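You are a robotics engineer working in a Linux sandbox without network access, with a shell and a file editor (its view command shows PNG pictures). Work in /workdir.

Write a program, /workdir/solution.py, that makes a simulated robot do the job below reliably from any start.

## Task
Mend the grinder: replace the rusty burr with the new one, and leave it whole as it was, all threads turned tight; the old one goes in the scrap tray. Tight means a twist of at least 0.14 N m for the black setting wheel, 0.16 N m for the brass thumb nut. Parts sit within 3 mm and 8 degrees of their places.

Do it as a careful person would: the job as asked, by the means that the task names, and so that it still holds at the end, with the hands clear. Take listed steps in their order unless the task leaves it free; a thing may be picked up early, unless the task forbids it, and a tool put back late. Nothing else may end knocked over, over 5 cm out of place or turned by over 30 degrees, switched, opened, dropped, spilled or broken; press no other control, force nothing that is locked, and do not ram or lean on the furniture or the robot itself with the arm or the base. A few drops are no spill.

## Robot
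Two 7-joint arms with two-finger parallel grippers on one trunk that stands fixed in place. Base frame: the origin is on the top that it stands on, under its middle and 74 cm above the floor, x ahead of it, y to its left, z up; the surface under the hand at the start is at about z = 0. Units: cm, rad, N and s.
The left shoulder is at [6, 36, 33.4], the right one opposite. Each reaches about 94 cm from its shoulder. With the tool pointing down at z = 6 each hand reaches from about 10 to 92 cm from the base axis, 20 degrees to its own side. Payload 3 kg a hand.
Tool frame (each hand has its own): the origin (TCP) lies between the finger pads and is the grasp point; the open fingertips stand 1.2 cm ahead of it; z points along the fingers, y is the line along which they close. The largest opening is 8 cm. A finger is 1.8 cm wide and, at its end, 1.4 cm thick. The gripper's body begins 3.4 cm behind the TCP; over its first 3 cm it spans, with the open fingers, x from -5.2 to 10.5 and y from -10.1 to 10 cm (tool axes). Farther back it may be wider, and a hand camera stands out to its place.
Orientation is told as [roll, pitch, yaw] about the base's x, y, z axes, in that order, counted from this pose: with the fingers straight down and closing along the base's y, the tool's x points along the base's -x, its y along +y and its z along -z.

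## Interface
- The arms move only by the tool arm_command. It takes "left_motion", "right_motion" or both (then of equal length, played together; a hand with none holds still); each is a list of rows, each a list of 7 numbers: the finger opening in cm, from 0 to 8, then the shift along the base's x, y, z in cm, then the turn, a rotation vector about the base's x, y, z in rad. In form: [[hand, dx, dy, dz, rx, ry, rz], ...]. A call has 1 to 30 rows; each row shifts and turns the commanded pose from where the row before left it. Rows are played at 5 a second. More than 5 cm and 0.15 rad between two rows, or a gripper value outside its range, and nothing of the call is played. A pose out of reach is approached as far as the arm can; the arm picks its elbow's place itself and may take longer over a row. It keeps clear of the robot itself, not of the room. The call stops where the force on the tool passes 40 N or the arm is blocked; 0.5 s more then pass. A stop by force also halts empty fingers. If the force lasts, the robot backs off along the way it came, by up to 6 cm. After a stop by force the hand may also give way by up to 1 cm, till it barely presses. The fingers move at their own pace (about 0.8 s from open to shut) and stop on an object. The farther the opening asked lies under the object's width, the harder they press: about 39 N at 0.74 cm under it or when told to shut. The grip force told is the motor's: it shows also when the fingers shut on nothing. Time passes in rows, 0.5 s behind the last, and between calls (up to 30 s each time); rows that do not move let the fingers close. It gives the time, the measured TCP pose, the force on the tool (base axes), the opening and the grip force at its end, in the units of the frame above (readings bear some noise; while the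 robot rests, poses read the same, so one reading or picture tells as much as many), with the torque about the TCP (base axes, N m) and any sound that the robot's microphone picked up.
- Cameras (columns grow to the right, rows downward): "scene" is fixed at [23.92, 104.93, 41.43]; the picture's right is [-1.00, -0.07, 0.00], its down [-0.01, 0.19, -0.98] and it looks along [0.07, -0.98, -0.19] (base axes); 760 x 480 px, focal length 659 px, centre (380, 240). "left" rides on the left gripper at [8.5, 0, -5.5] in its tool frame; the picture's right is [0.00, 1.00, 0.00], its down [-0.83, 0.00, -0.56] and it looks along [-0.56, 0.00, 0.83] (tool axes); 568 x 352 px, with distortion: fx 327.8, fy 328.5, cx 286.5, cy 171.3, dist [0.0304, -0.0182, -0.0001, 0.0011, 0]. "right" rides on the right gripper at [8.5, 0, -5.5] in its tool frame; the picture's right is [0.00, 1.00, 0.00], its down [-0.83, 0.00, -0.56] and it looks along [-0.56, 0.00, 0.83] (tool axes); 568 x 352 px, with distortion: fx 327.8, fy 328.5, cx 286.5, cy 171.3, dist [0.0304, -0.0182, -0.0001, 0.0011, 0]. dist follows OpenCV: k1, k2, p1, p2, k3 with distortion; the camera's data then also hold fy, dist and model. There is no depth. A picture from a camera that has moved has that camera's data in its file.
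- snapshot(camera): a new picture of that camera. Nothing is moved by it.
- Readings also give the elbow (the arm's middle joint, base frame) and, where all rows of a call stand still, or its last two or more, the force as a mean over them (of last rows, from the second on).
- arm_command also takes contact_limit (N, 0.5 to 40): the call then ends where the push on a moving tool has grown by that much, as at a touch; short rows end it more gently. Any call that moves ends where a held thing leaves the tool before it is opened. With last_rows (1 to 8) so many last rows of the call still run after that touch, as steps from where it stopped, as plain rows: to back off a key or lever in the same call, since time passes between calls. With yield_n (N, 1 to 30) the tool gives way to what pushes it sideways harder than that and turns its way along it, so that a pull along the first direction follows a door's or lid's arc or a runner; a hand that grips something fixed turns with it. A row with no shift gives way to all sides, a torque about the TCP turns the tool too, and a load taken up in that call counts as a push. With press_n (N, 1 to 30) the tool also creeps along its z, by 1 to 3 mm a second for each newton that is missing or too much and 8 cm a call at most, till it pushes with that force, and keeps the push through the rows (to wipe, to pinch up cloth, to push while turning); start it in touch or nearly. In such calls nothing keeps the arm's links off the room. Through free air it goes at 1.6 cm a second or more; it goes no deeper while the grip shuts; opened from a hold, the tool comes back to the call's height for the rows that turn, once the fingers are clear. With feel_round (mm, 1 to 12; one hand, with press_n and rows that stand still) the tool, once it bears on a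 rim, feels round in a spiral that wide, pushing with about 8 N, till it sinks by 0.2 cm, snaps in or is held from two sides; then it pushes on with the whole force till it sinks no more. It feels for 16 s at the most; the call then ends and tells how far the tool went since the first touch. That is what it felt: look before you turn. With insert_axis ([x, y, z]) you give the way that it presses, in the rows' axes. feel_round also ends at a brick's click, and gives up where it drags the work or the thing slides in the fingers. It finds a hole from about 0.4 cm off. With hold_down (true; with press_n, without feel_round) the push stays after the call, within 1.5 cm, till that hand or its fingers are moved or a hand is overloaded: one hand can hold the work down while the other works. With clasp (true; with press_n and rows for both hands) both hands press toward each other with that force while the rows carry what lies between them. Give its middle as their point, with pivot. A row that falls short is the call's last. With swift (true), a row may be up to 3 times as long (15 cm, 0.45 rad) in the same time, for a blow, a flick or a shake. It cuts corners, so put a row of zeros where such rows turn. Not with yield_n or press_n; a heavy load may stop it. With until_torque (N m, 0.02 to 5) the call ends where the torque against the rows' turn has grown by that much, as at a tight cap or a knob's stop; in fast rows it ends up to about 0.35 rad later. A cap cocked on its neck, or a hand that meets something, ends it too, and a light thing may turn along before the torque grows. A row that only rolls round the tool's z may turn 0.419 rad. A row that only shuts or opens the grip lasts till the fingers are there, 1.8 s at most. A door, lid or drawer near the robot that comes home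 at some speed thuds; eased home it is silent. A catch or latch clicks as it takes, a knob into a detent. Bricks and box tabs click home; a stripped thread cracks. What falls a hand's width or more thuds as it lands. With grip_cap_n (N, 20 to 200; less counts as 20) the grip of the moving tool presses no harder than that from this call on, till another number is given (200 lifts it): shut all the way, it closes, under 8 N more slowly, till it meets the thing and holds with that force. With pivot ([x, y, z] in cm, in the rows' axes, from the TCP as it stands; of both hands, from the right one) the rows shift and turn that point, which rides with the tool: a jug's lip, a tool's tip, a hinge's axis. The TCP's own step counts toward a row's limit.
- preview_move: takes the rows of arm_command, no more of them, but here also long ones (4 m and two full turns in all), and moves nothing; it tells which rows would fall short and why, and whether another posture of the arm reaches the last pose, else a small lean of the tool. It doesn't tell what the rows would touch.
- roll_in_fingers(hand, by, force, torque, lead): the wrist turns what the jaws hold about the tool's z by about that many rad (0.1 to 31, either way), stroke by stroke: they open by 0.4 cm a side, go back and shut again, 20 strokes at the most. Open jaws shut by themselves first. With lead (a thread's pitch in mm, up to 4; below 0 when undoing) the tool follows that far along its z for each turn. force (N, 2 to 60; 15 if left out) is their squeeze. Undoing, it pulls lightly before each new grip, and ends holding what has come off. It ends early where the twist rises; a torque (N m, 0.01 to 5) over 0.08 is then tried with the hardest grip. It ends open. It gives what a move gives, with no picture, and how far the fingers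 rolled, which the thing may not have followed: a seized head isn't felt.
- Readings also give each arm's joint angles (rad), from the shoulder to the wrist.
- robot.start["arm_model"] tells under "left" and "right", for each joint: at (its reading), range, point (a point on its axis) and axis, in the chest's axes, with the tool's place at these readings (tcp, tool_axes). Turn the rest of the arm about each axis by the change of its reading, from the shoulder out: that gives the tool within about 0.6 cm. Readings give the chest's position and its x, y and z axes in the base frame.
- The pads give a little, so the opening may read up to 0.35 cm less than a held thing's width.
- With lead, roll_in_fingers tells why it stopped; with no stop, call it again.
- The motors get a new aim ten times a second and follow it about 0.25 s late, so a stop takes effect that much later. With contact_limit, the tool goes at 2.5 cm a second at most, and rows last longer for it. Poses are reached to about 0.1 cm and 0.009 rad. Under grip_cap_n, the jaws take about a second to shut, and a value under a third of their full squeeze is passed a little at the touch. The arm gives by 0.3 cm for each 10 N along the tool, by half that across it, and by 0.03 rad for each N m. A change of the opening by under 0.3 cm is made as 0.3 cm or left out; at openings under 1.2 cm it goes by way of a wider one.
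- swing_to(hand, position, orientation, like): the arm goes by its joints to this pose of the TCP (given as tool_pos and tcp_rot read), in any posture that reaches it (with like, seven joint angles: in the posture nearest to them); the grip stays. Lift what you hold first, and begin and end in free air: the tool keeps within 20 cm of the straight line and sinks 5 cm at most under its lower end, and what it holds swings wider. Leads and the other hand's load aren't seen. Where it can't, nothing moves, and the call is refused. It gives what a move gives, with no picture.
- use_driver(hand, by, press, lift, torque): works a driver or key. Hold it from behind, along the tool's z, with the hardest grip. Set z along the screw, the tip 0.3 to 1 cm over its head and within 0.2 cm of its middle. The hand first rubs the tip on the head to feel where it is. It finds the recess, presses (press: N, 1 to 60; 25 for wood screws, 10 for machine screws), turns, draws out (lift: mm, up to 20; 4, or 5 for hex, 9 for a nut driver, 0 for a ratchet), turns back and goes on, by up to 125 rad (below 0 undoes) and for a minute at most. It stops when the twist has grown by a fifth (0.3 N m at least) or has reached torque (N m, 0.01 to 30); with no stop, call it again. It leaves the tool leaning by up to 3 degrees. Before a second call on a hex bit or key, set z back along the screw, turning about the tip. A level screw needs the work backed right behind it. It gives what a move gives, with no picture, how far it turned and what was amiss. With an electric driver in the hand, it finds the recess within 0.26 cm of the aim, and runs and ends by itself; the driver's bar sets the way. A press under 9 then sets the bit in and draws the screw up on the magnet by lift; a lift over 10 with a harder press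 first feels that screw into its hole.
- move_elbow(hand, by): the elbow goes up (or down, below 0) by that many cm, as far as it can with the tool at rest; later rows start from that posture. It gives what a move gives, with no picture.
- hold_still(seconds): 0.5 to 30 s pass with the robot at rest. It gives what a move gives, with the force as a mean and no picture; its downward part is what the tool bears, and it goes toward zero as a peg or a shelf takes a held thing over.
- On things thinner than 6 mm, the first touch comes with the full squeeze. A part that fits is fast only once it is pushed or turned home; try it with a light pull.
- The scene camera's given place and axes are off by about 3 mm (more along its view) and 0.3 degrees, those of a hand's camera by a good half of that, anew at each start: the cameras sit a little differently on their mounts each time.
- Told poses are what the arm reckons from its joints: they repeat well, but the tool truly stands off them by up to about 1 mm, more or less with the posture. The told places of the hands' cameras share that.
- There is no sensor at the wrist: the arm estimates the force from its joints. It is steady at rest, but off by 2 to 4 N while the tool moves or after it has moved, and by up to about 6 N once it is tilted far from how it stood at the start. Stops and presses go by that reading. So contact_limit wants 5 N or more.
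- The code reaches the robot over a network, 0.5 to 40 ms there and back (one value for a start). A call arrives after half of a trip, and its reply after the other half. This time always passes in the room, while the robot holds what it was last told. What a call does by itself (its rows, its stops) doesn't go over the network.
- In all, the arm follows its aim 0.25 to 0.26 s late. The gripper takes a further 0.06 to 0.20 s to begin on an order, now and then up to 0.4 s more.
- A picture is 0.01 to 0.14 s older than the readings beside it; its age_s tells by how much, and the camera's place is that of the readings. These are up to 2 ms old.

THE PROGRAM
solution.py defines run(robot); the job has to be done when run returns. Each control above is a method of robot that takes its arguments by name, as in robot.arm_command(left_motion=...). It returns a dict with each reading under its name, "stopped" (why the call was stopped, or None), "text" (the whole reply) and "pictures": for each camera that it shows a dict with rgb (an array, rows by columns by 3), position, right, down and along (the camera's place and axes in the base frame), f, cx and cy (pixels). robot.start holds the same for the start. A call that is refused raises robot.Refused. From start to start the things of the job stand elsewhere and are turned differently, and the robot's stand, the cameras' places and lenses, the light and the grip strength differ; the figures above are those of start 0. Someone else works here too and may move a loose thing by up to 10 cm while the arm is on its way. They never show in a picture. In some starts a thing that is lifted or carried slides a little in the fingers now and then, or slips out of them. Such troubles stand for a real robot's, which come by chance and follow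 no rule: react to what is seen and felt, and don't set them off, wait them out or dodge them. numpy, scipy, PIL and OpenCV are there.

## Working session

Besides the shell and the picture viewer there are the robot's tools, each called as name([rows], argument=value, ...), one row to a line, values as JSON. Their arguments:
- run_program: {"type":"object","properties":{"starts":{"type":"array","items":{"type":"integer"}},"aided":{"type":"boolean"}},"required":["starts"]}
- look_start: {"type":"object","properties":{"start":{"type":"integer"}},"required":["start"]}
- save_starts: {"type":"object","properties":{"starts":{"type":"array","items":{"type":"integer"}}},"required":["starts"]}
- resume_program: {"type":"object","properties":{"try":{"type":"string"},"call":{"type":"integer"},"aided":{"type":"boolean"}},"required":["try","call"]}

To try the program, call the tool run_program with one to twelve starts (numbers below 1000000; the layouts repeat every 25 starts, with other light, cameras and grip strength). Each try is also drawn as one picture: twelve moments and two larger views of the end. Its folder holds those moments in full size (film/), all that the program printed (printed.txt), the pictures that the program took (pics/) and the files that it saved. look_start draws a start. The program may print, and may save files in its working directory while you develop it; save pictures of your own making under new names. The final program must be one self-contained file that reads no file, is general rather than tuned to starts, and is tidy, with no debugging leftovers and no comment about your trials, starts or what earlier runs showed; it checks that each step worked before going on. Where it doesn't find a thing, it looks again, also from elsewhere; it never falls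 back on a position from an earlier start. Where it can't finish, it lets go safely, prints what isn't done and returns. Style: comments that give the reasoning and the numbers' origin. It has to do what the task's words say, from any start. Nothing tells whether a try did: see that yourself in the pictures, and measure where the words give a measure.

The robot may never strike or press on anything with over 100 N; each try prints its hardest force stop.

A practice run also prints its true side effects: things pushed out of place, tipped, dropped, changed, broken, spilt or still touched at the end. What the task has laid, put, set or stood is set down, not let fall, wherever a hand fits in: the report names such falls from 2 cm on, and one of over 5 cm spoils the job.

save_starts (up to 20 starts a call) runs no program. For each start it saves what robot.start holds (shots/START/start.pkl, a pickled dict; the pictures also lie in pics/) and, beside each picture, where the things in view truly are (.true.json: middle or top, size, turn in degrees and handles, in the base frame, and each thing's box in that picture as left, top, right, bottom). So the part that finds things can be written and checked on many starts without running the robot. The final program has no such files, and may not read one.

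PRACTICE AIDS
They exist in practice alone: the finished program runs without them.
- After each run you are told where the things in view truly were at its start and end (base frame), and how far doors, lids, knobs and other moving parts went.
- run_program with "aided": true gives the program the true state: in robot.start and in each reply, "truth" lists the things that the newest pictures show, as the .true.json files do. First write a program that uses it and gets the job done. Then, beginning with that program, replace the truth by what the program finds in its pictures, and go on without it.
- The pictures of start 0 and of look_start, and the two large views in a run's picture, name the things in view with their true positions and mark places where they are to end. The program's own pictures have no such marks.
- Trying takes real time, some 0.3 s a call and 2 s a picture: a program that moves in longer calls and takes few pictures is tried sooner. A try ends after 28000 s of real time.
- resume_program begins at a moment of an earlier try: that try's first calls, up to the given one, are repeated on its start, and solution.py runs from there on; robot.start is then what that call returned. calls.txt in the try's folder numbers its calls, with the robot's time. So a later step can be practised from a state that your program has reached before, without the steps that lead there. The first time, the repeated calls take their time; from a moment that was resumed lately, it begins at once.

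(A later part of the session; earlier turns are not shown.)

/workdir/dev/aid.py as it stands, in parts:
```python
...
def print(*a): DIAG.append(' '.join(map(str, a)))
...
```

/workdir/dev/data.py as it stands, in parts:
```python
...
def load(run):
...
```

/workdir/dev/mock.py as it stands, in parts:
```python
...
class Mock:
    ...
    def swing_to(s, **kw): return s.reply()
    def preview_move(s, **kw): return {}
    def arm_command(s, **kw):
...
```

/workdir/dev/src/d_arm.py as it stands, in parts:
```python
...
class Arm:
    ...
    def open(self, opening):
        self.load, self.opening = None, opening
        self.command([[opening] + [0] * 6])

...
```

```bash
cd /workdir; cat > dev/trace.py <<'EOF'
import sys, pickle, numpy as np
np.set_printoptions(precision=2, suppress=True, linewidth=220)
L = pickle.load(open(sys.argv[1] + '/log.pkl', 'rb')); a, b = int(sys.argv[2]), int(sys.argv[3]); side = sys.argv[4] if len(sys.argv) > 4 else None
step = int(sys.argv[5]) if len(sys.argv) > 5 else 1
k = 0
for e in L:
    if a <= e['n'] <= b and e['call'] in ('arm_command', 'swing_to', 'move_elbow'):
        h = e['kw'].get('hand') or ('left' if 'left_motion' in e['kw'] else 'right'); r = e['reply']
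        if side and side != h: continue
        k += 1
        if k % step: continue
        print(e['n'], h[0], '/'.join(w[:7] for w in e['why'][-4:]), len(e['kw'].get(h + '_motion', [])), 'p', np.round(r[h + '_tool_pos'], 1), 'r', np.round(r[h + '_tcp_rot'], 2), 'q', np.round(r[h + '_joint angles'], 2), 'el', np.round(r[h + '_elbow']), 'w', r[h + '_width'], 'Fz', r[h + '_ft_force'][2], (r['stopped'] or '')[20:60])
EOF
python3 dev/trace.py runs/021_start26 1 50 | cut -c1-230 | head -32;  python3 dev/trace.py runs/021_start26 84 186 left 3| cut -c1-230 | head -40
```

```text
1 l spread_/move/play/command 1 p [48.6 -0.1 46. ] r [0. 0. 0.] q [ 0.62 -0.02  0.08  1.76  0.    1.4   0.7 ] el [12. 31. 65.] w 8.0 Fz -0.3 
2 r spread_/move/play/command 4 p [ 43.7 -44.5  46. ] r [ 0. -0.  0.] q [-0.22 -0.55 -0.    2.28 -0.    1.41 -0.22] el [ -3. -34.  65.] w 8.0 Fz 0.1 
3 r survey/spread_/play/command 8 p [ 29.9 -24.   46. ] r [ 0.    0.16 -0.15] q [-0.07 -0.88  0.3   2.43  0.27  1.73  0.28] el [-13. -32.  60.] w 8.0 Fz 0.7 
4 l survey/spread_/play/command 8 p [30.  24.  45.9] r [-0.    0.17  0.15] q [ 0.51 -0.83 -0.08  2.44  0.04  1.67  0.61] el [-9. 45. 61.] w 8.0 Fz 1.3 
6 l survey/move/play/command 4 p [26.  14.9 39.9] r [ 0.    0.59 -0.  ] q [ 0.63 -0.53 -0.04  2.4   0.3   1.77  0.58] el [-1. 42. 65.] w 8.0 Fz -1.3 
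9 r survey/move/play/command 4 p [ 25.9 -15.   40. ] r [-0.    0.59  0.  ] q [ 0.04 -0.6   0.44  2.38  0.44  1.87  0.34] el [ -6. -33.  64.] w 8.0 Fz -1.2 
12 r swing/travel/play/command 3 p [ 26.  -15.   48.1] r [0.   0.59 0.  ] q [ 0.04 -0.58  0.39  2.18  0.43  2.06  0.4 ] el [ -5. -33.  64.] w 8.0 Fz -2.3 
13 r swing/travel/play/command 5 p [ 35.1 -28.6  48. ] r [0.   0.   0.25] q [ 0.01 -0.83  0.15  2.4   0.12  1.56 -0.14] el [-12. -35.  61.] w 8.0 Fz 0.1 
15 r swing/travel/play/command 19 p [-11.9 -60.1  48. ] r [ 0.    0.   -2.21] q [-1.25 -1.04 -0.55  2.37 -0.47  1.73  0.58] el [ -5. -15.  56.] w 8.0 Fz 0.0 
17 r swing/travel/play/command 4 p [-19.1 -69.7  48. ] r [-0.    0.01 -2.21] q [-1.09 -0.72 -0.8   2.1  -0.48  1.59  0.46] el [ -7. -24.  61.] w 8.0 Fz -0.4 
18 r run/survey/rest/square_ 0 p [-19.1 -69.7  47.9] r [ 0.    0.   -2.21] q [-2.14 -0.44 -0.06  2.14 -0.02  1.44  0.02] el [  9. -31.  66.] w 8.0 Fz -0.1 
20 l calibra/travel/play/command 1 p [26. 15. 43.] r [-0.    0.59  0.  ] q [ 0.62 -0.54 -0.04  2.34  0.3   1.84  0.6 ] el [-1. 42. 65.] w 8.0 Fz -0.5 
21 l calibra/travel/play/command 7 p [27.5 -7.1 43. ] r [ 0.    0.   -0.65] q [ 0.81 -0.26  0.27  2.09  0.07  1.3   0.4 ] el [ 4. 35. 66.] w 8.0 Fz 2.2 
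22 l calibra/travel/play/command 5 p [27.5 -7.2 27. ] r [ 0.   -0.   -0.65] q [ 0.79 -0.12  0.31  2.38  0.04  0.88  0.43] el [ 7. 31. 66.] w 8.0 Fz -1.1 
25 l calibra/travel/play/command 18 p [27.5 -7.1 27. ] r [0.   0.   3.14] q [ 0.92 -0.12  0.19  2.38  0.03  0.88 -2.06] el [ 7. 32. 66.] w 8.0 Fz 0.8 
28 l calibra/travel/play/command 27 p [27.6 -7.1 27. ] r [ 0.  -0.   0.6] q [ 0.74 -0.12  0.36  2.38  0.05  0.88  1.67] el [ 7. 31. 66.] w 8.0 Fz 0.6 
29 l calibra/travel/play/command 2 p [27.5 -7.1 21. ] r [ 0.  -0.   0.6] q [ 0.73 -0.01  0.38  2.43  0.    0.72  1.71] el [ 9. 29. 65.] w 8.0 Fz 1.8 
32 l calibra/travel/play/command 18 p [27.5 -7.2 20.9] r [ 0.  -0.  -1.9] q [ 0.73 -0.01  0.38  2.44  0.01  0.72 -0.8 ] el [ 9. 29. 65.] w 8.0 Fz 1.5 
35 l calibra/travel/play/command 18 p [27.6 -7.1 21. ] r [-0.   -0.    1.88] q [ 0.73 -0.01  0.38  2.43  0.    0.72 -3.29] el [ 9. 29. 65.] w 8.0 Fz -0.3 
37 l take/reach_f/open/command 1 p [27.6 -7.1 21. ] r [-0.   -0.    1.89] q [ 0.73 -0.01  0.38  2.43  0.    0.72 -3.29] el [ 9. 29. 65.] w 4.41 Fz -0.3 
39 l travel_/travel/play/command 1 p [27.5 -7.2 21. ] r [-0.   -0.    1.89] q [ 0.73 -0.01  0.38  2.43  0.    0.72 -3.28] el [ 9. 29. 65.] w 4.41 Fz -1.3 
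40 l travel_/travel/play/command 1 p [27.5 -7.2 20.9] r [-0.   -0.    1.89] q [ 0.73 -0.01  0.38  2.43  0.    0.72 -3.28] el [ 9. 29. 65.] w 4.41 Fz -1.0 
43 l reach_f/move/play/command 1 p [27.5 -7.2 20.9] r [-0.   -0.    1.89] q [ 0.73 -0.01  0.38  2.43  0.    0.72 -3.28] el [ 9. 29. 65.] w 4.41 Fz -1.0 
44 l reach_f/move/play/command 9 p [27.5 -7.2 16.9] r [-0.   -0.    1.89] q [ 0.73  0.08  0.38  2.45 -0.06  0.61 -3.24] el [12. 27. 64.] w 4.41 Fz 1.4 
46 l settle/move/play/command 1 p [27.5 -7.2 16.9] r [-0.   -0.    1.89] q [ 0.73  0.08  0.38  2.45 -0.06  0.61 -3.24] el [12. 27. 64.] w 4.41 Fz 1.4 
47 l shift/move/play/command 1 p [27.5 -7.1 16.9] r [-0.    0.    1.89] q [ 0.73  0.08  0.38  2.45 -0.05  0.61 -3.24] el [12. 27. 64.] w 4.41 Fz 1.9 
48 l shift/move/play/command 1 p [27.5 -7.2 16.9] r [-0.   -0.    1.89] q [ 0.73  0.08  0.38  2.45 -0.06  0.61 -3.24] el [12. 27. 64.] w 4.41 Fz 1.8 
50 l take/unscrew/open/command 1 p [27.5 -7.2 16.8] r [-0.   -0.    1.89] q [ 0.73  0.08  0.38  2.45 -0.06  0.61 -3.24] el [12. 27. 64.] w 3.4 Fz 1.8 
88 l set_dow/move/play/command 2 p [ 13.  -16.    2.5] r [ 0. -0.  0.] q [ 1.09  0.56  0.29  2.26 -0.44  0.38  1.75] el [15. 14. 56.] w 2.39 Fz 0.1 
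91 l shift/move/play/command 3 p [ 13.  -16.    7.3] r [ 0. -0.  0.] q [ 1.04  0.43  0.36  2.29 -0.35  0.47  1.69] el [14. 17. 59.] w 3.4 Fz 0.8 
96 l travel_/travel/play/command 5 p [27.5 -7.2 20.8] r [-0.   -0.   -0.69] q [ 0.72 -0.01  0.39  2.44  0.01  0.71  0.42] el [ 9. 29. 65.] w 3.99 Fz 0.8 
102 l settle/move/play/command 1 p [27.5 -7.2 15.7] r [ 0.   -0.   -0.68] q [ 0.72  0.11  0.38  2.46 -0.08  0.58  0.48] el [12. 26. 64.] w 3.99 Fz 0.7 
106 l travel_/travel/play/command 5 p [ 28.  -24.   19.3] r [-0.   -0.   -0.79] q [ 0.86  0.46  0.4   1.86 -0.23  0.87  0.58] el [17. 18. 58.] w 2.04 Fz -0.3 
110 l set_dow/move/play/command 9 p [ 28.  -24.    1.4] r [-0.   -0.01 -0.79] q [ 0.95  0.8   0.28  1.81 -0.37  0.57  0.66] el [21. 12. 50.] w 2.04 Fz 2.2 ft hand): the force on the tool changed 
114 l take/reach_f/open/command 1 p [ 28.  -24.    7.3] r [ 0.    0.   -0.79] q [ 0.92  0.67  0.32  1.85 -0.32  0.67  0.64] el [20. 14. 53.] w 5.04 Fz 0.0 
120 l reach_f/move/play/command 1 p [27.4 -7.2 20.8] r [0.   0.01 1.89] q [ 0.19 -0.02  0.92  2.44  0.02  0.7  -3.3 ] el [ 9. 29. 65.] w 5.04 Fz 1.1 
124 l shift/move/play/command 1 p [27.5 -7.2 14.4] r [0.   0.01 1.89] q [ 0.25  0.21  0.83  2.46 -0.28  0.56 -3.09] el [16. 27. 63.] w 5.04 Fz 0.3 
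128 l take/unscrew/roll/command 1 p [27.5 -7.2 14.3] r [0.   0.01 1.89] q [ 0.25  0.21  0.83  2.46 -0.29  0.56 -3.09] el [16. 27. 63.] w 4.03 Fz -0.7 
131 l take/unscrew/open/command 1 p [27.6 -7.2 14.4] r [-0.    0.01  0.6 ] q [ 0.82  0.14  0.28  2.46 -0.06  0.54  1.75] el [13. 26. 64.] w 4.05 Fz 0.4 
134 l take/unscrew/roll/command 12 p [27.6 -7.2 14.5] r [-0.    0.01  0.61] q [ 0.82  0.14  0.28  2.46 -0.06  0.55  1.75] el [13. 25. 64.] w 3.13 Fz 1.1 
137 l take/unscrew/shut/command 1 p [27.6 -7.2 14.6] r [-0.    0.01  1.88] q [ 0.26  0.2   0.83  2.46 -0.28  0.56 -3.09] el [16. 27. 63.] w 3.07 Fz 1.5 
140 l take/unscrew/roll/command 12 p [27.5 -7.2 14.6] r [-0.    0.01  1.88] q [ 0.26  0.19  0.82  2.46 -0.26  0.56 -3.1 ] el [16. 27. 63.] w 4.03 Fz 2.8 
143 l take/unscrew/open/command 1 p [27.6 -7.2 14.8] r [-0.    0.01  0.61] q [ 0.8   0.13  0.3   2.46 -0.06  0.55  1.75] el [13. 26. 64.] w 4.09 Fz 0.3 
146 l take/unscrew/roll/command 12 p [27.6 -7.2 14.8] r [-0.    0.01  0.61] q [ 0.81  0.13  0.29  2.46 -0.06  0.55  1.75] el [13. 26. 64.] w 3.09 Fz -0.7 
149 l take/unscrew/shut/command 1 p [27.6 -7.2 14.8] r [0.   0.01 1.89] q [ 0.29  0.18  0.79  2.46 -0.24  0.56 -3.12] el [15. 27. 64.] w 3.11 Fz 1.3 
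152 l draw_of/move/play/command 9 p [27.5 -7.2 19.2] r [0.  0.  0.6] q [ 0.8   0.02  0.31  2.44 -0.    0.67  1.71] el [10. 28. 65.] w 3.09 Fz -1.5 
157 l set_dow/move/play/command 2 p [ 41.1 -15.9   2.5] r [-0.    0.01  0.  ] q [ 0.77  0.73  0.2   1.87 -0.23  0.56  1.13] el [24. 16. 52.] w 3.09 Fz -0.6 
160 l shift/move/play/command 3 p [ 41.  -16.    7.3] r [0.   0.01 0.  ] q [ 0.75  0.63  0.23  1.9  -0.21  0.64  1.11] el [23. 17. 54.] w 4.09 Fz 0.0 
165 l travel_/travel/play/command 5 p [27.5 -7.1 20.8] r [-0.   -0.    0.01] q [ 0.74 -0.01  0.36  2.44  0.    0.71  1.12] el [10. 29. 65.] w 7.69 Fz 0.9 
171 l settle/move/play/command 1 p [27.5 -7.2 13.6] r [0.   0.   0.01] q [ 0.75  0.17  0.35  2.46 -0.11  0.53  1.2 ] el [14. 25. 63.] w 7.69 Fz 0.3 
175 l travel_/travel/play/command 8 p [ 22.  -23.   24.4] r [-0.    0.   -1.05] q [ 0.84  0.32  0.5   1.93 -0.18  0.94  0.38] el [14. 21. 61.] w 5.86 Fz -1.9 
179 l set_dow/move/play/command 29 p [ 22.5 -23.   12.1] r [ 0.01 -0.01 -1.04] q [ 0.16  1.4   1.46  1.88 -1.46  1.42  0.99] el [36. 23. 38.] w 5.86 Fz -2.3 ft hand): the arm was blocked (forearm o
182 l shift/move/play/command 3 p [ 22.6 -23.1  16.3] r [ 0.   -0.01 -1.04] q [ 0.16  1.3   1.48  1.88 -1.35  1.4   0.96] el [35. 23. 41.] w 6.74 Fz 0.9 
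```

```bash
cd /workdir; python3 dev/trace.py runs/021_start26 175 192 | cut -c1-250; python3 - <<'EOF'
import pickle
L=pickle.load(open('/workdir/runs/021_start26/log.pkl','rb'))
for e in L:
    if e['n'] in (174,176,177,178,214,260):
        print(e['n'], e['call'], {k:v for k,v in e['reply'].items() if k not in('truth',) and not k.startswith('right') and not k.startswith('chest') and not k.startswith('left_')})
EOF
python3 dev/trace.py runs/021_start26 206 258 | cut -c1-250 | awk 'NR%2==0'
```

```text
175 l travel_/travel/play/command 8 p [ 22.  -23.   24.4] r [-0.    0.   -1.05] q [ 0.84  0.32  0.5   1.93 -0.18  0.94  0.38] el [14. 21. 61.] w 5.86 Fz -1.9 
176 l travel_/travel/play/command 4 p [ 22.  -23.   11.5] r [-0.    0.   -1.05] q [ 0.9   0.54  0.42  1.98 -0.32  0.7   0.47] el [17. 16. 57.] w 5.86 Fz -1.4 
178 l set_dow/move/play/command 2 p [ 22.3 -23.   11.7] r [ 0.   -0.   -1.04] q [ 0.17  1.39  1.44  1.88 -1.44  1.4   0.98] el [36. 23. 38.] w 5.86 Fz -2.3 ft hand): the arm was blocked (forearm o
179 l set_dow/move/play/command 29 p [ 22.5 -23.   12.1] r [ 0.01 -0.01 -1.04] q [ 0.16  1.4   1.46  1.88 -1.46  1.42  0.99] el [36. 23. 38.] w 5.86 Fz -2.3 ft hand): the arm was blocked (forearm o
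180 l set_dow/move/play/command 30 p [ 22.5 -23.1  10.3] r [ 0.01 -0.02 -1.04] q [ 0.18  1.36  1.39  1.88 -1.44  1.34  0.99] el [35. 22. 39.] w 5.86 Fz -2.3 eft hand): the arm was blocked (forearm 
181 l bring/set_dow/open/command 1 p [ 22.5 -23.1  10.3] r [ 0.01 -0.02 -1.04] q [ 0.18  1.36  1.39  1.88 -1.44  1.34  0.99] el [35. 22. 39.] w 6.74 Fz 2.1 
182 l shift/move/play/command 3 p [ 22.6 -23.1  16.3] r [ 0.   -0.01 -1.04] q [ 0.16  1.3   1.48  1.88 -1.35  1.4   0.96] el [35. 23. 41.] w 6.74 Fz 0.9 
184 l take/reach_f/open/command 1 p [ 22.5 -23.1  16.3] r [ 0.   -0.01 -1.04] q [ 0.16  1.3   1.48  1.88 -1.35  1.4   0.96] el [35. 23. 41.] w 5.04 Fz 0.8 
186 l travel_/travel/play/command 2 p [ 22.5 -23.   20.8] r [ 0.   -0.01 -1.04] q [ 0.14  1.27  1.56  1.87 -1.3   1.47  0.96] el [35. 24. 43.] w 5.04 Fz 0.6 
187 l travel_/travel/play/command 6 p [27.5 -7.3 20.8] r [ 0.    0.76 -0.94] q [ 0.    1.31  1.52  1.73 -0.76  2.01  0.88] el [37. 28. 41.] w 5.04 Fz 1.0 
190 l reach_f/move/play/command 1 p [27.5 -7.2 20.8] r [ 0.    0.77 -0.94] q [ 0.    1.31  1.52  1.73 -0.75  2.01  0.88] el [37. 28. 41.] w 5.04 Fz 0.9 
191 l reach_f/move/play/command 23 p [27.5 -7.2  9.5] r [ 0.    0.77 -0.94] q [ 0.04  1.41  1.35  1.74 -0.89  1.87  0.82] el [37. 27. 37.] w 5.04 Fz 2.0 
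174 preview_move {'stopped': None, 'every row is in reach': ''}
176 arm_command {'stopped': None, 'time_s': 249.6, "left joints allow a turn about the tool's z of": [4.538, -2.269]}
177 preview_move {'stopped': None, 'every row is in reach': ''}
178 arm_command {'stopped': 'stopped in row 1 (left hand): the arm was blocked (forearm on something outside); the commanded pose is now the measured one', 'time_s': 252.1, "left joints allow a turn about the tool's z of": [4.538, -1.047], 'the left forearm leant on something, up to 20 N': '', 'stops so far': 1, 'stopped in row 1 (left hand)': 'the arm was blocked (forearm on something outside); the commanded pose is now the measured one'}
214 arm_command {'stopped': 'stopped in row 6 (left hand): the arm was blocked; the commanded pose is now the measured one', 'time_s': 298.0, "left joints allow a turn about the tool's z of": [5.236, -1.571], 'the left forearm leant on something, up to 32 N': '', 'hardest press of base, trunk or arm so far': '48 N', 'stops so far': 4, 'stopped in row 6 (left hand)': 'the arm was blocked; the commanded pose is now the measured one'}
260 preview_move {'stopped': None, 'left hand would fall short': 'row 5, 6, 7, 8, 9, 10, 11, 12, 13, 14 (row 5: the arm would meet the other arm; short by 0.0 cm and 0.105 rad; no clear posture reaches the last pose from here; it does with the tool turned by [-0.209, 0.122, 0.105] rad about the base axes)'}
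208 l travel_/travel/play/command 3 p [ 53.4 -27.1  17.5] r [ 0.    0.55 -3.04] q [ 0.34  1.26  1.23  1.25 -1.72  1.4  -1.44] el [32. 18. 40.] w 5.04 Fz -0.7 
210 l travel_/travel/play/command 3 p [11.6  5.6  8.4] r [-0.    0.77 -0.27] q [-0.51  1.21  1.26  2.64 -0.78  1.07  1.39] el [36. 44. 42.] w 5.04 Fz 1.5 
214 l reach_f/move/play/command 13 p [11.6  5.6  6.5] r [-0.    0.77 -0.27] q [-0.44  1.12  1.19  2.63 -0.73  0.97  1.32] el [36. 42. 45.] w 5.04 Fz 0.6 ft hand): the arm was blocked; the comma
216 l shift/move/play/command 5 p [11.6  5.6 20.6] r [-0.    0.77 -0.27] q [-0.69  1.13  1.66  2.67 -0.47  1.24  1.4 ] el [33. 48. 48.] w 5.04 Fz -0.7 
219 l search/travel/play/command 9 p [11.5  5.5 26. ] r [-0.    0.59 -1.48] q [-0.26  1.13  1.86  2.43 -0.68  1.85  0.74] el [35. 35. 49.] w 5.04 Fz -1.4 
224 l take/reach_f/open/command 1 p [19.5  5.5 26. ] r [-0.    0.59 -2.87] q [-0.34  1.38  2.04  2.71 -1.36  2.11 -0.54] el [37. 39. 43.] w 5.04 Fz 0.8 
227 l travel_/travel/play/command 5 p [11.5  5.5  8.4] r [-0.    0.77 -0.3 ] q [-0.45  1.08  1.25  2.64 -0.67  1.    1.29] el [36. 42. 46.] w 5.04 Fz -0.2 
231 l reach_f/move/play/command 13 p [11.5  5.5  2.4] r [-0.    0.77 -0.3 ] q [-0.32  1.12  1.06  2.58 -0.77  0.91  1.27] el [37. 39. 43.] w 5.04 Fz 1.9 
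234 l bring/take/shut/command 1 p [11.5  5.5  2.4] r [-0.    0.77 -0.3 ] q [-0.32  1.12  1.06  2.58 -0.77  0.9   1.27] el [37. 39. 44.] w 3.34 Fz 2.3 
237 l travel_/travel/play/command 4 p [11.5  5.5 19.7] r [-0.    0.77 -0.3 ] q [-0.66  1.09  1.64  2.67 -0.46  1.23  1.35] el [33. 47. 48.] w 3.34 Fz -3.0 
241 l settle/move/play/command 1 p [27.6 -7.2 19.3] r [ 0.    0.77 -1.05] q [ 0.07  1.11  1.35  1.75 -0.67  1.91  0.67] el [34. 26. 46.] w 3.34 Fz -1.2 
243 l shift/move/play/command 1 p [27.6 -7.  19.3] r [ 0.    0.77 -1.05] q [ 0.06  1.1   1.35  1.75 -0.67  1.91  0.67] el [35. 26. 46.] w 3.34 Fz 0.4 
246 l put_on_/push_ho/play/command 30 p [27.5 -7.1  9.8] r [ 0.    0.77 -1.05] q [ 0.11  1.21  1.22  1.76 -0.78  1.79  0.66] el [35. 25. 42.] w 3.34 Fz 0.0 
248 l bring/put_on_/open/command 1 p [27.5 -7.   9.5] r [ 0.    0.77 -1.05] q [ 0.12  1.21  1.22  1.76 -0.78  1.78  0.65] el [35. 25. 42.] w 4.33 Fz -0.4 
250 l take/reach_f/open/command 1 p [27.5 -7.  20.8] r [ 0.    0.77 -1.05] q [ 0.06  1.08  1.36  1.74 -0.64  1.92  0.66] el [34. 26. 47.] w 7.73 Fz -1.6 
253 l travel_/travel/play/command 3 p [ 22.  -22.8  12.5] r [-0.    0.   -2.79] q [ 0.16  1.38  1.45  1.89 -1.42  1.4  -0.76] el [35. 23. 38.] w 7.73 Fz 0.6 
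257 l reach_f/move/play/command 13 p [ 22.2 -22.9   8. ] r [ 0.    0.01 -2.79] q [ 0.2   1.35  1.34  1.88 -1.44  1.29 -0.76] el [35. 22. 39.] w 7.73 Fz 0.4 eft hand): the arm was blocked (forearm 
```

```bash
cd /workdir; python3 - <<'EOF'
import pickle, numpy as np
s=pickle.load(open('/workdir/shots/1/start.pkl','rb'))
for h in ('left','right'):
    m=s['arm_model'][h]
    for k,v in m.items(): print(h,k,np.round(v,2).tolist())
EOF
```

```text
left at [0.49, -0.06, 0.08, 1.93, 0.01, 1.27, 0.57]
left range [[-2.86, 2.86], [-1.73, 1.73], [-2.86, 2.86], [0.1, 3.04], [-2.86, 2.86], [-0.58, 3.12], [-3.65, 2.08]]
left point [[6.0, 36.0, 0.0], [6.0, 36.0, 0.0], [4.45, 36.83, 31.55], [11.39, 32.39, 32.01], [44.35, 11.34, 28.46], [44.35, 11.34, 28.46], [51.77, 6.61, 17.76]]
left axis [[0.0, 0.0, -1.0], [0.47, 0.88, 0.0], [0.05, -0.03, -1.0], [0.54, 0.84, 0.0], [-0.81, 0.51, 0.3], [0.54, 0.84, -0.0], [0.0, 0.0, 1.0]]Traceback (most recent call last):
  File "<stdin>", line 5, in <module>
    return _wrapfunc(a, 'round', decimals=decimals, out=out)
    return _wrapit(obj, method, *args, **kwds)
    result = getattr(arr, method)(*args, **kwds)
numpy._core._exceptions._UFuncOutputCastingError: Cannot cast ufunc 'multiply' output from dtype('float64') to dtype('bool') with casting rule 'same_kind'
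```

```bash
cd /workdir; sed -n 170,180p runs/021_start26/calls.txt | cut -c1-200; cp solution.py /tmp/sol_keep.py; cat > solution.py <<'EOF'
import numpy as np
def run(robot):
    out=[]
    def st(tag,r): out.append(f"{tag} p {np.round(r['left_tool_pos'],1)} q {np.round(r['left_joint angles'],2)} el {np.round(r['left_elbow'])} t {r['time_s']} {r['stopped']}")
    st('start',robot.start)
    r=robot.preview_move(left_motion=[[0,0,0,-2,0,0,0]]*2); out.append(r['text'])
    for k in range(9):
        r=robot.arm_command(left_motion=[[0,0,0,-0.5,0,0,0]]); st(k,r)
        if abs(r['left_joint angles'][2])>0.9: out.append(r['text']); break
    r=robot.move_elbow(hand='left',by=30); st('elbow',r); out.append(r['text'])
    open('diag.txt','w').write('\n'.join(out))
EOF
```

```text
170 237.2 s snapshot
171 238.0 s arm_command
172 239.7 s arm_command
173 244.6 s arm_command
174 246.0 s preview_move
175 248.3 s arm_command
176 249.6 s arm_command
177 249.6 s preview_move
178 252.1 s arm_command
179 252.9 s arm_command
180 256.7 s arm_command
```

resume_program(try="021_start26", call=176)

```text
start 26: the program ran to its end; ended at 253 s after 4 calls; force stops 0; side effects: sg hopper is still touched; picture: runs/022_start26/film.png
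truly, at the start (base frame, cm): grinder body middle [27.5, -7.2, 8.3], turned -39.0 degrees; new burr middle [11.5, 5.5, 1.9], turned -62.0 degrees; brass hopper middle [27.5, -7.2, 10.0], turned -39.0 degrees; crank middle [30.4, -9.5, 16.3], turned -39.0 degrees; black setting wheel middle [27.5, -7.2, 13.7], turned -39.0 degrees; brass thumb nut middle [27.5, -7.2, 16.4], turned -39.0 degrees; scrap top [53.4, -27.3, 0.4], turned -39.0 degrees; coffee maker brew button middle [59.0, 27.2, 37.2], slid to -0.0 (shut 0.0, open 0.3); coffee maker water tank middle [66.3, 24.2, 27.7], turned -135.0 degrees; coffee maker power button middle [63.3, 31.5, 37.2], slid to -0.0 (shut 0.0, open 0.3); coffee maker lid middle [54.4, 36.2, 39.9], turned to -0.0 degrees (shut 0.0, open 85.0); spice grinder leaflet middle [51.6, 3.9, 13.3], turned -42.0 degrees; capsule coffee maker middle [59.4, 31.1, 28.5], turned -135.0 degrees; scrap tray middle [53.4, -27.3, 1.1], turned -39.0 degrees; capsule coffee maker socket switch middle [81.7, 17.8, 30.9], turned to 9.0 degrees (shut -9.0, open 9.0); capsule coffee maker plug middle [83.0, 20.2, 27.5], turned -135.0 degrees
truly, at the end (base frame, cm): grinder body middle [27.5, -7.2, 8.3], turned -39.0 degrees; brass hopper middle [21.9, -23.0, 7.0], turned -100.0 degrees; crank middle [30.6, -26.7, 1.9], turned -45.0 degrees; black setting wheel middle [41.0, -15.9, 0.6], turned -157.0 degrees; brass thumb nut middle [13.0, -16.0, 0.9], turned 58.0 degrees; rusty burr middle [27.4, -7.2, 9.0], turned -39.0 degrees; scrap top [53.4, -27.3, 0.4], turned -39.0 degrees; scrap tray middle [53.4, -27.3, 1.1], turned -39.0 degrees; spice grinder leaflet middle [51.6, 3.9, 13.3], turned -42.0 degrees
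truly, parts that move: coffee maker brew button slides from 0 (shut) to 3 (open) mm: -0 at the start, -0 to -0 on the way, -0 at the end; coffee maker power button slides from 0 (shut) to 3 (open) mm: -0 at the start, -0 to -0 on the way, -0 at the end; coffee maker lid turns from 0 (shut) to 85 (open) degrees: -0 at the start, -0 to -0 on the way, -0 at the end; capsule coffee maker socket switch turns from -9 (shut) to 9 (open) degrees: 9 at the start, 9 to 9 on the way, 9 at the end
```

```bash
cd /workdir; cut -c1-420 runs/022_start26/diag.txt | head -70
```

```text
start p [ 22.  -23.   11.5] q [ 0.9   0.54  0.42  1.98 -0.32  0.7   0.47] el [17. 16. 57.] t 249.6 None
every row is in reach
0 p [ 22. -23.  11.] q [ 0.91  0.55  0.41  1.98 -0.33  0.69  0.48] el [18. 16. 56.] t 250.3 None
1 p [ 22.  -23.   10.5] q [ 0.29  1.02  1.16  1.9  -1.11  1.06  0.9 ] el [31. 21. 47.] t 252.2 None
time_s: 252.2
left_tool_pos: [21.99, -23.0, 10.49]
left_tcp_rot: [-0.001, 0.003, -1.047]
left_ft_force: [0.2, 0.4, -1.9]
left_moment: [-0.02, 0.04, 0.05]
left_width: 5.86
left_grasp_force: 43.6
left_joint angles: [0.288, 1.025, 1.157, 1.899, -1.114, 1.056, 0.901]
left_elbow: [31.4, 20.61, 47.0]
right_tool_pos: [-19.09, -69.7, 47.93]
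right_tcp_rot: [0.0, 0.004, -2.21]
right_ft_force: [-0.4, -0.3, 0.2]
right_moment: [0.0, -0.06, 0.19]
right_width: 8.0
right_grasp_force: 0.1
right_joint angles: [-2.133, -0.436, -0.063, 2.138, -0.028, 1.443, 0.023]
right_elbow: [8.72, -30.7, 65.5]
left joints allow a turn about the tool's z of: [4.538, -2.269]
chest position: [-0.0, -0.01, 33.41]
chest axes: [[1.0, 0.0, 0.0], [0.0, 1.0, 0.0], [0.0, 0.0, 1.0]]
elbow p [ 22.  -23.   10.5] q [ 0.29  1.02  1.16  1.9  -1.11  1.06  0.9 ] el [31. 21. 47.] t 253.0 None
time_s: 253.0
left_tool_pos: [21.97, -22.99, 10.47]
left_tcp_rot: [-0.001, 0.003, -1.047]
left_ft_force: [0.1, 0.5, -1.8]
left_moment: [-0.03, 0.04, 0.05]
left_width: 5.86
left_grasp_force: 44.3
left_joint angles: [0.29, 1.023, 1.155, 1.901, -1.112, 1.056, 0.899]
left_elbow: [31.4, 20.61, 47.0]
left hand out of reach, approached as far as the arm can: row 1
right_tool_pos: [-19.09, -69.7, 47.94]
right_tcp_rot: [0.0, 0.004, -2.21]
right_ft_force: [-0.4, -0.3, 0.2]
right_moment: [0.0, -0.07, 0.19]
right_width: 8.0
right_grasp_force: 0.0
right_joint angles: [-2.133, -0.438, -0.063, 2.138, -0.028, 1.443, 0.024]
right_elbow: [8.72, -30.7, 65.5]
chest position: [-0.0, -0.01, 33.41]
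chest axes: [[1.0, 0.0, 0.0], [0.0, 1.0, 0.0], [0.0, 0.0, 1.0]]
```

```bash
cd /workdir; cp /tmp/sol_keep.py solution.py; python3 dev/trace.py runs/021_start44 17 72 | cut -c1-200 | awk 'NR<9 || NR%3==0'; python3 dev/trace.py runs/021_start44 73 485 right 14 | cut -c1-200; python3 dev/trace.py runs/021_start49 17 100 | cut -c1-200 | head -14; tail -12 runs/021_start44/diag.txt | cut -c1-200
```

```text
17 l swing/travel/play/command 3 p [-22.7  66.6  48. ] r [-0.    0.    2.32] q [-1.04 -0.84 -0.86  2.09 -0.6   1.67  0.56] el [-10.  22.  58.] w 8.02 Fz 0.2 
18 l run/survey/rest/square_ 0 p [-22.7  66.7  48. ] r [-0.    0.    2.32] q [-2.25 -0.44 -0.06  2.14 -0.02  1.44  0.02] el [ 9. 31. 66.] w 8.02 Fz -2.7 
44 r calibra/travel/play/command 16 p [20.4 20.8 40. ] r [-0.    0.    2.11] q [ 1.02  0.08  0.32  1.8  -0.03  1.27 -0.77] el [  9. -26.  64.] w 8.02 Fz 1.0 
45 r calibra/travel/play/command 5 p [20.4 20.7 20.9] r [-0.    0.    2.11] q [ 1.08  0.26  0.25  2.06 -0.09  0.82 -0.72] el [ 12. -21.  62.] w 8.02 Fz 0.3 
48 r calibra/travel/play/command 18 p [20.3 20.7 21. ] r [-0.  -0.  -0.4] q [ 1.36  0.26 -0.04  2.06  0.01  0.82  1.71] el [ 10. -20.  62.] w 8.02 Fz -1.1 
50 r take/reach_f/open/command 1 p [20.3 20.7 21. ] r [-0.   -0.   -0.39] q [ 1.36  0.26 -0.04  2.06  0.01  0.82  1.71] el [ 10. -20.  62.] w 4.41 Fz -1.1 
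52 r travel_/travel/play/command 1 p [20.5 20.7 21. ] r [-0.   -0.   -0.39] q [ 1.36  0.26 -0.04  2.06  0.01  0.82  1.7 ] el [ 10. -20.  62.] w 4.41 Fz -1.3 
53 r travel_/travel/play/command 1 p [20.5 20.7 21. ] r [-0.   -0.   -0.39] q [ 1.36  0.26 -0.04  2.06  0.01  0.82  1.7 ] el [ 10. -20.  62.] w 4.41 Fz -1.3 
56 r reach_f/move/play/command 1 p [20.5 20.7 21. ] r [-0.   -0.   -0.39] q [ 1.36  0.26 -0.04  2.06  0.01  0.82  1.7 ] el [ 10. -20.  62.] w 4.41 Fz -1.3 
61 r take/unscrew/open/command 1 p [20.4 20.7 16.8] r [-0.   -0.   -0.39] q [ 1.36  0.33 -0.04  2.08  0.02  0.73  1.7 ] el [ 10. -18.  61.] w 3.38 Fz 1.4 
64 r take/unscrew/roll/command 12 p [20.4 20.7 16.9] r [-0.   -0.   -1.67] q [ 0.62  0.43  0.73  2.07 -0.4   0.78 -3.02] el [ 18. -21.  60.] w 2.39 Fz 1.0 
67 r take/unscrew/shut/command 1 p [20.4 20.7 17. ] r [ 0.   0.  -0.4] q [ 1.33  0.32 -0.01  2.09  0.01  0.73  1.71] el [ 10. -19.  61.] w 2.43 Fz -0.9 
70 r take/unscrew/roll/command 12 p [20.4 20.7 17. ] r [ 0.   0.  -0.4] q [ 1.35  0.32 -0.03  2.09  0.02  0.73  1.71] el [ 10. -19.  61.] w 3.42 Fz -0.2 
86 r take/unscrew/roll/command 12 p [20.5 20.7 17.3] r [-0.   0.  -0.4] q [ 1.33  0.32 -0.01  2.08  0.01  0.74  1.71] el [ 10. -19.  61.] w 3.42 Fz 0.6 
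102 r shift/move/play/command 3 p [34.   7.9  7.2] r [-0.    0.   -3.14] q [ 0.58  0.43  0.38  2.31 -0.36  0.46 -1.89] el [ 21. -22.  59.] w 3.42 Fz -1.0 
123 r set_dow/move/play/command 9 p [21.1  1.8  1.4] r [ 0.   -0.    2.35] q [ 0.78  0.43  0.27  2.6  -0.68  0.17 -0.65] el [ 19. -20.  59.] w 2.01 Fz 1.3 ght hand): the force on the tool changed
143 r take/unscrew/open/command 1 p [20.3 20.7 14.4] r [ 0.    0.   -1.67] q [ 0.18  1.    1.29  2.01 -1.12  1.11 -2.62] el [ 32. -23.  49.] w 4.07 Fz 0.4 
157 r take/unscrew/shut/command 1 p [20.4 20.7 14.8] r [ 0.   0.  -0.4] q [ 0.81  0.42  0.52  2.08 -0.32  0.71  1.93] el [ 17. -19.  59.] w 3.08 Fz 0.3 
174 r take/reach_f/open/command 1 p [36.8 18.   7.3] r [-0.    0.01 -2.62] q [ 0.16  0.97  0.99  1.86 -1.05  0.92 -2.  ] el [ 33. -25.  48.] w 7.71 Fz -1.1 
194 r bring/set_dow/open/command 1 p [30.1 -3.1  6.6] r [ 0.   -0.   -3.14] q [-0.4   0.64  1.14  2.58 -1.19  0.62 -1.38] el [ 29. -38.  57.] w 6.69 Fz 1.6 
216 r set_dow/move/play/command 9 p [ 38.2 -17.4   2.7] r [0.   0.3  0.73] q [-0.1   0.4   0.55  2.56 -0.53  0.59  0.21] el [ 25. -34.  60.] w 3.27 Fz 2.1 ght hand): the force on the tool changed
235 r shift/move/play/command 2 p [38.3 40.1  5.4] r [-0.    0.77 -2.35] q [ 0.79  1.2   0.56  1.2  -1.74  0.52 -1.62] el [ 25. -10.  38.] w 3.27 Fz -1.5 
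254 r take/reach_f/open/command 1 p [20.3 20.7 20.8] r [-0.    0.77  0.79] q [ 0.73  0.83  0.7   1.36 -0.08  1.76  0.64] el [ 23. -14.  50.] w 7.68 Fz 0.9 
275 r shift/move/play/command 1 p [20.4 20.8 24. ] r [0.   0.   1.45] q [ 0.46  0.34  0.91  2.03 -0.34  0.93  0.1 ] el [ 17. -23.  62.] w 5.85 Fz -1.9 
294 r bring/take/shut/command 1 p [37.  18.1  1.3] r [0.   0.   2.42] q [ 0.41  0.91  0.66  1.83 -0.84  0.71 -0.87] el [ 30. -20.  48.] w 3.04 Fz 0.9 
315 r screw_d/twist/shut/command 1 p [20.4 20.8 14.8] r [-0.01  0.   -1.67] q [ 0.22  0.87  1.21  2.02 -0.99  1.02 -2.68] el [ 30. -23.  52.] w 3.12 Fz 0.2 
329 r screw_d/twist/open/command 1 p [20.4 20.7 14.6] r [-0.    0.    2.89] q [ 0.38  0.65  1.    2.05 -0.74  0.85 -1.09] el [ 25. -21.  56.] w 4.07 Fz 0.7 
343 r screw_d/twist/shut/command 1 p [20.4 20.7 14.4] r [ 0.   -0.    2.21] q [ 0.47  0.57  0.88  2.06 -0.63  0.8  -0.48] el [ 22. -21.  57.] w 3.08 Fz 0.6 
357 r screw_d/twist/roll/command 1 p [20.4 20.7 14.4] r [-0.    0.    2.91] q [ 0.38  0.65  1.    2.05 -0.75  0.86 -1.1 ] el [ 25. -21.  56.] w 3.08 Fz 0.3 
372 r travel_/travel/play/command 4 p [20.9  2.   7.3] r [-0.    0.    2.36] q [ 0.21  0.32  0.84  2.64 -0.73  0.36 -0.64] el [ 20. -27.  62.] w 4.1 Fz 1.3 
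393 r bring/put_on_/open/command 1 p [20.4 20.6 15.5] r [-0.    0.   -1.51] q [ 0.35  0.64  1.03  2.05 -0.73  0.86 -2.97] el [ 24. -22.  56.] w 3.04 Fz 2.3 
414 r settle/move/play/command 1 p [20.4 20.7 18.9] r [ 0.   -0.    3.14] q [ 0.46  0.46  0.9   2.06 -0.48  0.85 -1.5 ] el [ 20. -22.  60.] w 2.39 Fz 0.5 
432 r screw_d/twist/roll/command 12 p [20.4 20.7 17.2] r [-0.    0.   -0.39] q [ 1.04  0.34  0.29  2.08 -0.14  0.74  1.81] el [ 13. -19.  61.] w 2.43 Fz 0.7 
446 r <lambda/screw_d/roll/command 12 p [20.4 20.7 17.1] r [-0.    0.   -1.67] q [ 0.31  0.64  1.08  2.04 -0.73  0.9  -2.82] el [ 25. -22.  56.] w 3.38 Fz -0.4 
460 r screw_d/twist/shut/command 1 p [20.4 20.7 17. ] r [-0. -0.  1.] q [ 0.85  0.36  0.48  2.08 -0.25  0.74  0.49] el [ 15. -20.  60.] w 2.39 Fz 0.0 
474 r screw_d/twist/roll/command 1 p [20.4 20.7 17. ] r [-0.   -0.    2.66] q [ 0.6   0.44  0.75  2.07 -0.42  0.78 -1.05] el [ 18. -21.  60.] w 2.39 Fz -0.6 
17 r swing/travel/play/command 4 p [-24.2 -65.2  48. ] r [ 0.    0.   -2.37] q [-1.16 -0.78 -0.84  2.1  -0.55  1.63  0.51] el [ -7. -22.  60.] w 8.0 Fz -1.9 
18 r run/survey/rest/square_ 0 p [-24.2 -65.3  48. ] r [ 0.    0.   -2.37] q [-2.29 -0.44 -0.06  2.13 -0.03  1.44  0.02] el [ 10. -31.  66.] w 8.0 Fz -0.4 
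51 l take/reach_f/open/command 1 p [26. 15. 40.] r [0.   0.59 0.  ] q [ 0.71 -0.54 -0.11  2.41  0.28  1.76  0.61] el [-0. 43. 65.] w 4.41 Fz 0.1 
76 l bring/recover/open/command 1 p [26. 15. 40.] r [0.   0.59 0.  ] q [ 0.71 -0.54 -0.11  2.41  0.28  1.76  0.61] el [-0. 43. 65.] w 4.41 Fz -0.1 
77 l shift/move/play/command 3 p [26.  15.1 46. ] r [0.   0.59 0.  ] q [ 0.7  -0.55 -0.11  2.26  0.29  1.9   0.65] el [-1. 43. 65.] w 4.41 Fz 0.6 
88 l run/let_go/open/command 1 p [26.  15.1 46. ] r [0.   0.59 0.  ] q [ 0.7  -0.55 -0.11  2.26  0.29  1.9   0.65] el [-0. 43. 65.] w 5.38 Fz 0.6 
89 r run/let_go/open/command 1 p [-24.2 -65.2  48. ] r [ 0.    0.   -2.37] q [-2.29 -0.44 -0.06  2.14 -0.03  1.44  0.02] el [ 10. -31.  66.] w 8.0 Fz -0.3 
put on the new burr ok t=323 call 253 r
put on the hopper ok t=354 call 281 r
put on the setting wheel ok t=378 call 307 r
setting wheel: 4.2 turns, twists [ 0.15  0.17 -0.03  0.26  0.03  0.37]
tighten the setting wheel ok t=456 call 368 r
   stop 392 put on the crank stopped in row 2 (right hand): it sank and bears again, or is held from two sides; the com
put on the crank ok t=488 call 394 r
put on the thumb nut ok t=510 call 419 r
thumb nut: 6.1 turns, twists [0.27 0.25]
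tighten the thumb nut ok t=596 call 482 r
check the work ok t=598 call 485 r
DONE cpu 24
```

```bash
cd /workdir; cat > solution.py <<'EOF'
import numpy as np
def run(robot):
    out=[]; S={'r':robot.start}
    def st(tag,r): out.append(f"{tag} p {np.round(r['left_tool_pos'],1)} yaw {r['left_tcp_rot'][2]:.2f} q {np.round(r['left_joint angles'],2)} el {np.round(r['left_elbow'])} | idle {np.round(r['right_joint angles'][:4],2)} {r['stopped']}")
    def go(rows): S['r']=robot.arm_command(left_motion=rows); return S['r']
    def idle(b,reach,z=46):
        S['r']=robot.swing_to(hand='right',position=[6+reach*np.cos(b),-36+reach*np.sin(b),z],orientation=[0,0,b],like=[b,0.1,0,1.7,0,1.3,0])
    def probe(tag):
        for k in range(10):
            r=go([[0,0,0,-0.5,0,0,0]])
            if abs(r['left_joint angles'][2])>0.9 or r['stopped'] or 'out of reach' in r['text']: break
        st(tag+(' OOR' if 'out of reach' in r['text'] else ''),r)
        go([[0,0,0,(12-r['left_tool_pos'][2])/2,0,0,0]]*2)
        if abs(r['left_joint angles'][2])>0.7:
            S['r']=robot.move_elbow(hand='left',by=30); st('   elbow up',S['r'])
    try:
        idle(-2.21,60); probe('stretched')
        idle(-2.45,60); probe('2.45')
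        idle(-1.9,60); probe('1.9')
        idle(-1.5,60); probe('1.5')
        idle(-2.45,60)
        go([[0,0,0,0,0,0,0.39]]*2); probe('yaw+')
        go([[0,0,0,0,0,0,0.39]]*2); probe('yaw++')
        go([[0,0,0,0,0,0,-0.39]]*6); probe('yaw-')
    except Exception as e: out.append(repr(e))
    open('diag.txt','w').write('\n'.join(out))
EOF
```

```text
(no output)
```

resume_program(try="021_start26", call=176)

```text
start 26: the program ran to its end; ended at 309 s after 56 calls; force stops 0; side effects: sg hopper is still touched; picture: runs/023_start26/film.png
truly, at the start (base frame, cm): grinder body middle [27.5, -7.2, 8.3], turned -39.0 degrees; new burr middle [11.5, 5.5, 1.9], turned -62.0 degrees; brass hopper middle [27.5, -7.2, 10.0], turned -39.0 degrees; crank middle [30.4, -9.5, 16.3], turned -39.0 degrees; black setting wheel middle [27.5, -7.2, 13.7], turned -39.0 degrees; brass thumb nut middle [27.5, -7.2, 16.4], turned -39.0 degrees; scrap top [53.4, -27.3, 0.4], turned -39.0 degrees; coffee maker brew button middle [59.0, 27.2, 37.2], slid to -0.0 (shut 0.0, open 0.3); coffee maker water tank middle [66.3, 24.2, 27.7], turned -135.0 degrees; coffee maker power button middle [63.3, 31.5, 37.2], slid to -0.0 (shut 0.0, open 0.3); coffee maker lid middle [54.4, 36.2, 39.9], turned to -0.0 degrees (shut 0.0, open 85.0); spice grinder leaflet middle [51.6, 3.9, 13.3], turned -42.0 degrees; capsule coffee maker middle [59.4, 31.1, 28.5], turned -135.0 degrees; scrap tray middle [53.4, -27.3, 1.1], turned -39.0 degrees; capsule coffee maker socket switch middle [81.7, 17.8, 30.9], turned to 9.0 degrees (shut -9.0, open 9.0); capsule coffee maker plug middle [83.0, 20.2, 27.5], turned -135.0 degrees
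truly, at the end (base frame, cm): grinder body middle [27.5, -7.2, 8.3], turned -39.0 degrees; brass hopper middle [21.8, -23.0, 8.5], turned -145.0 degrees; crank middle [30.6, -26.7, 1.9], turned -45.0 degrees; black setting wheel middle [41.0, -15.9, 0.6], turned -157.0 degrees; brass thumb nut middle [13.0, -16.0, 0.9], turned 58.0 degrees; rusty burr middle [27.4, -7.2, 9.0], turned -39.0 degrees; scrap top [53.4, -27.3, 0.4], turned -39.0 degrees; scrap tray middle [53.4, -27.3, 1.1], turned -39.0 degrees; spice grinder leaflet middle [51.6, 3.9, 13.3], turned -42.0 degrees
truly, parts that move: coffee maker brew button slides from 0 (shut) to 3 (open) mm: -0 at the start, -0 to -0 on the way, -0 at the end; coffee maker power button slides from 0 (shut) to 3 (open) mm: -0 at the start, -0 to -0 on the way, -0 at the end; coffee maker lid turns from 0 (shut) to 85 (open) degrees: -0 at the start, -0 to -0 on the way, -0 at the end; capsule coffee maker socket switch turns from -9 (shut) to 9 (open) degrees: 9 at the start, 9 to 9 on the way, 9 at the end
```

```bash
cd /workdir; cut -c1-300 runs/023_start26/diag.txt | head -70
```

```text
stretched p [ 22.  -23.   10.5] yaw -1.05 q [ 0.29  1.02  1.15  1.9  -1.11  1.05  0.9 ] el [31. 21. 47.] | idle [-2.09  0.12 -0.13  1.58] None
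   elbow up p [ 22. -23.  12.] yaw -1.05 q [ 1.02  0.5   0.3   1.98 -0.22  0.69  0.4 ] el [16. 16. 57.] | idle [-2.09  0.12 -0.13  1.58] None
2.45 p [ 22.  -23.   10.5] yaw -1.05 q [ 0.31  0.98  1.12  1.9  -1.07  1.02  0.88] el [31. 20. 48.] | idle [-2.36  0.12 -0.09  1.58] None
   elbow up p [ 22. -23.  12.] yaw -1.05 q [ 1.01  0.51  0.31  1.98 -0.23  0.69  0.41] el [16. 16. 57.] | idle [-2.36  0.12 -0.09  1.58] None
1.9 p [ 22.  -23.   10.5] yaw -1.05 q [ 0.37  0.89  1.03  1.92 -0.96  0.94  0.84] el [29. 20. 50.] | idle [-1.85  0.12 -0.05  1.59] None
   elbow up p [ 22. -23.  12.] yaw -1.05 q [ 1.2   0.48  0.11  1.98 -0.08  0.68  0.31] el [13. 15. 58.] | idle [-1.85  0.12 -0.05  1.59] None
1.5 p [ 22.  -23.   10.5] yaw -1.05 q [ 0.38  0.87  1.01  1.92 -0.94  0.93  0.83] el [28. 19. 50.] | idle [-1.58  0.12  0.08  1.59] None
   elbow up p [ 21.9 -23.   12. ] yaw -1.05 q [ 0.86  0.54  0.47  1.97 -0.36  0.71  0.49] el [18. 17. 57.] | idle [-1.58  0.12  0.08  1.59] None
yaw+ p [ 22. -23.   7.] yaw -0.27 q [ 1.02  0.61  0.29  1.97 -0.29  0.6   1.23] el [17. 14. 55.] | idle [-2.35  0.12 -0.1   1.59] None
yaw++ OOR p [ 22.  -23.    9.4] yaw 0.51 q [ 1.14  0.54  0.17  1.98 -0.14  0.63  1.91] el [14. 14. 56.] | idle [-2.35  0.12 -0.1   1.59] None
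yaw- p [ 22. -23.   7.] yaw -1.83 q [ 0.79  0.67  0.52  1.95 -0.54  0.67 -0.18] el [21. 15. 54.] | idle [-2.35  0.12 -0.1   1.59] None
```

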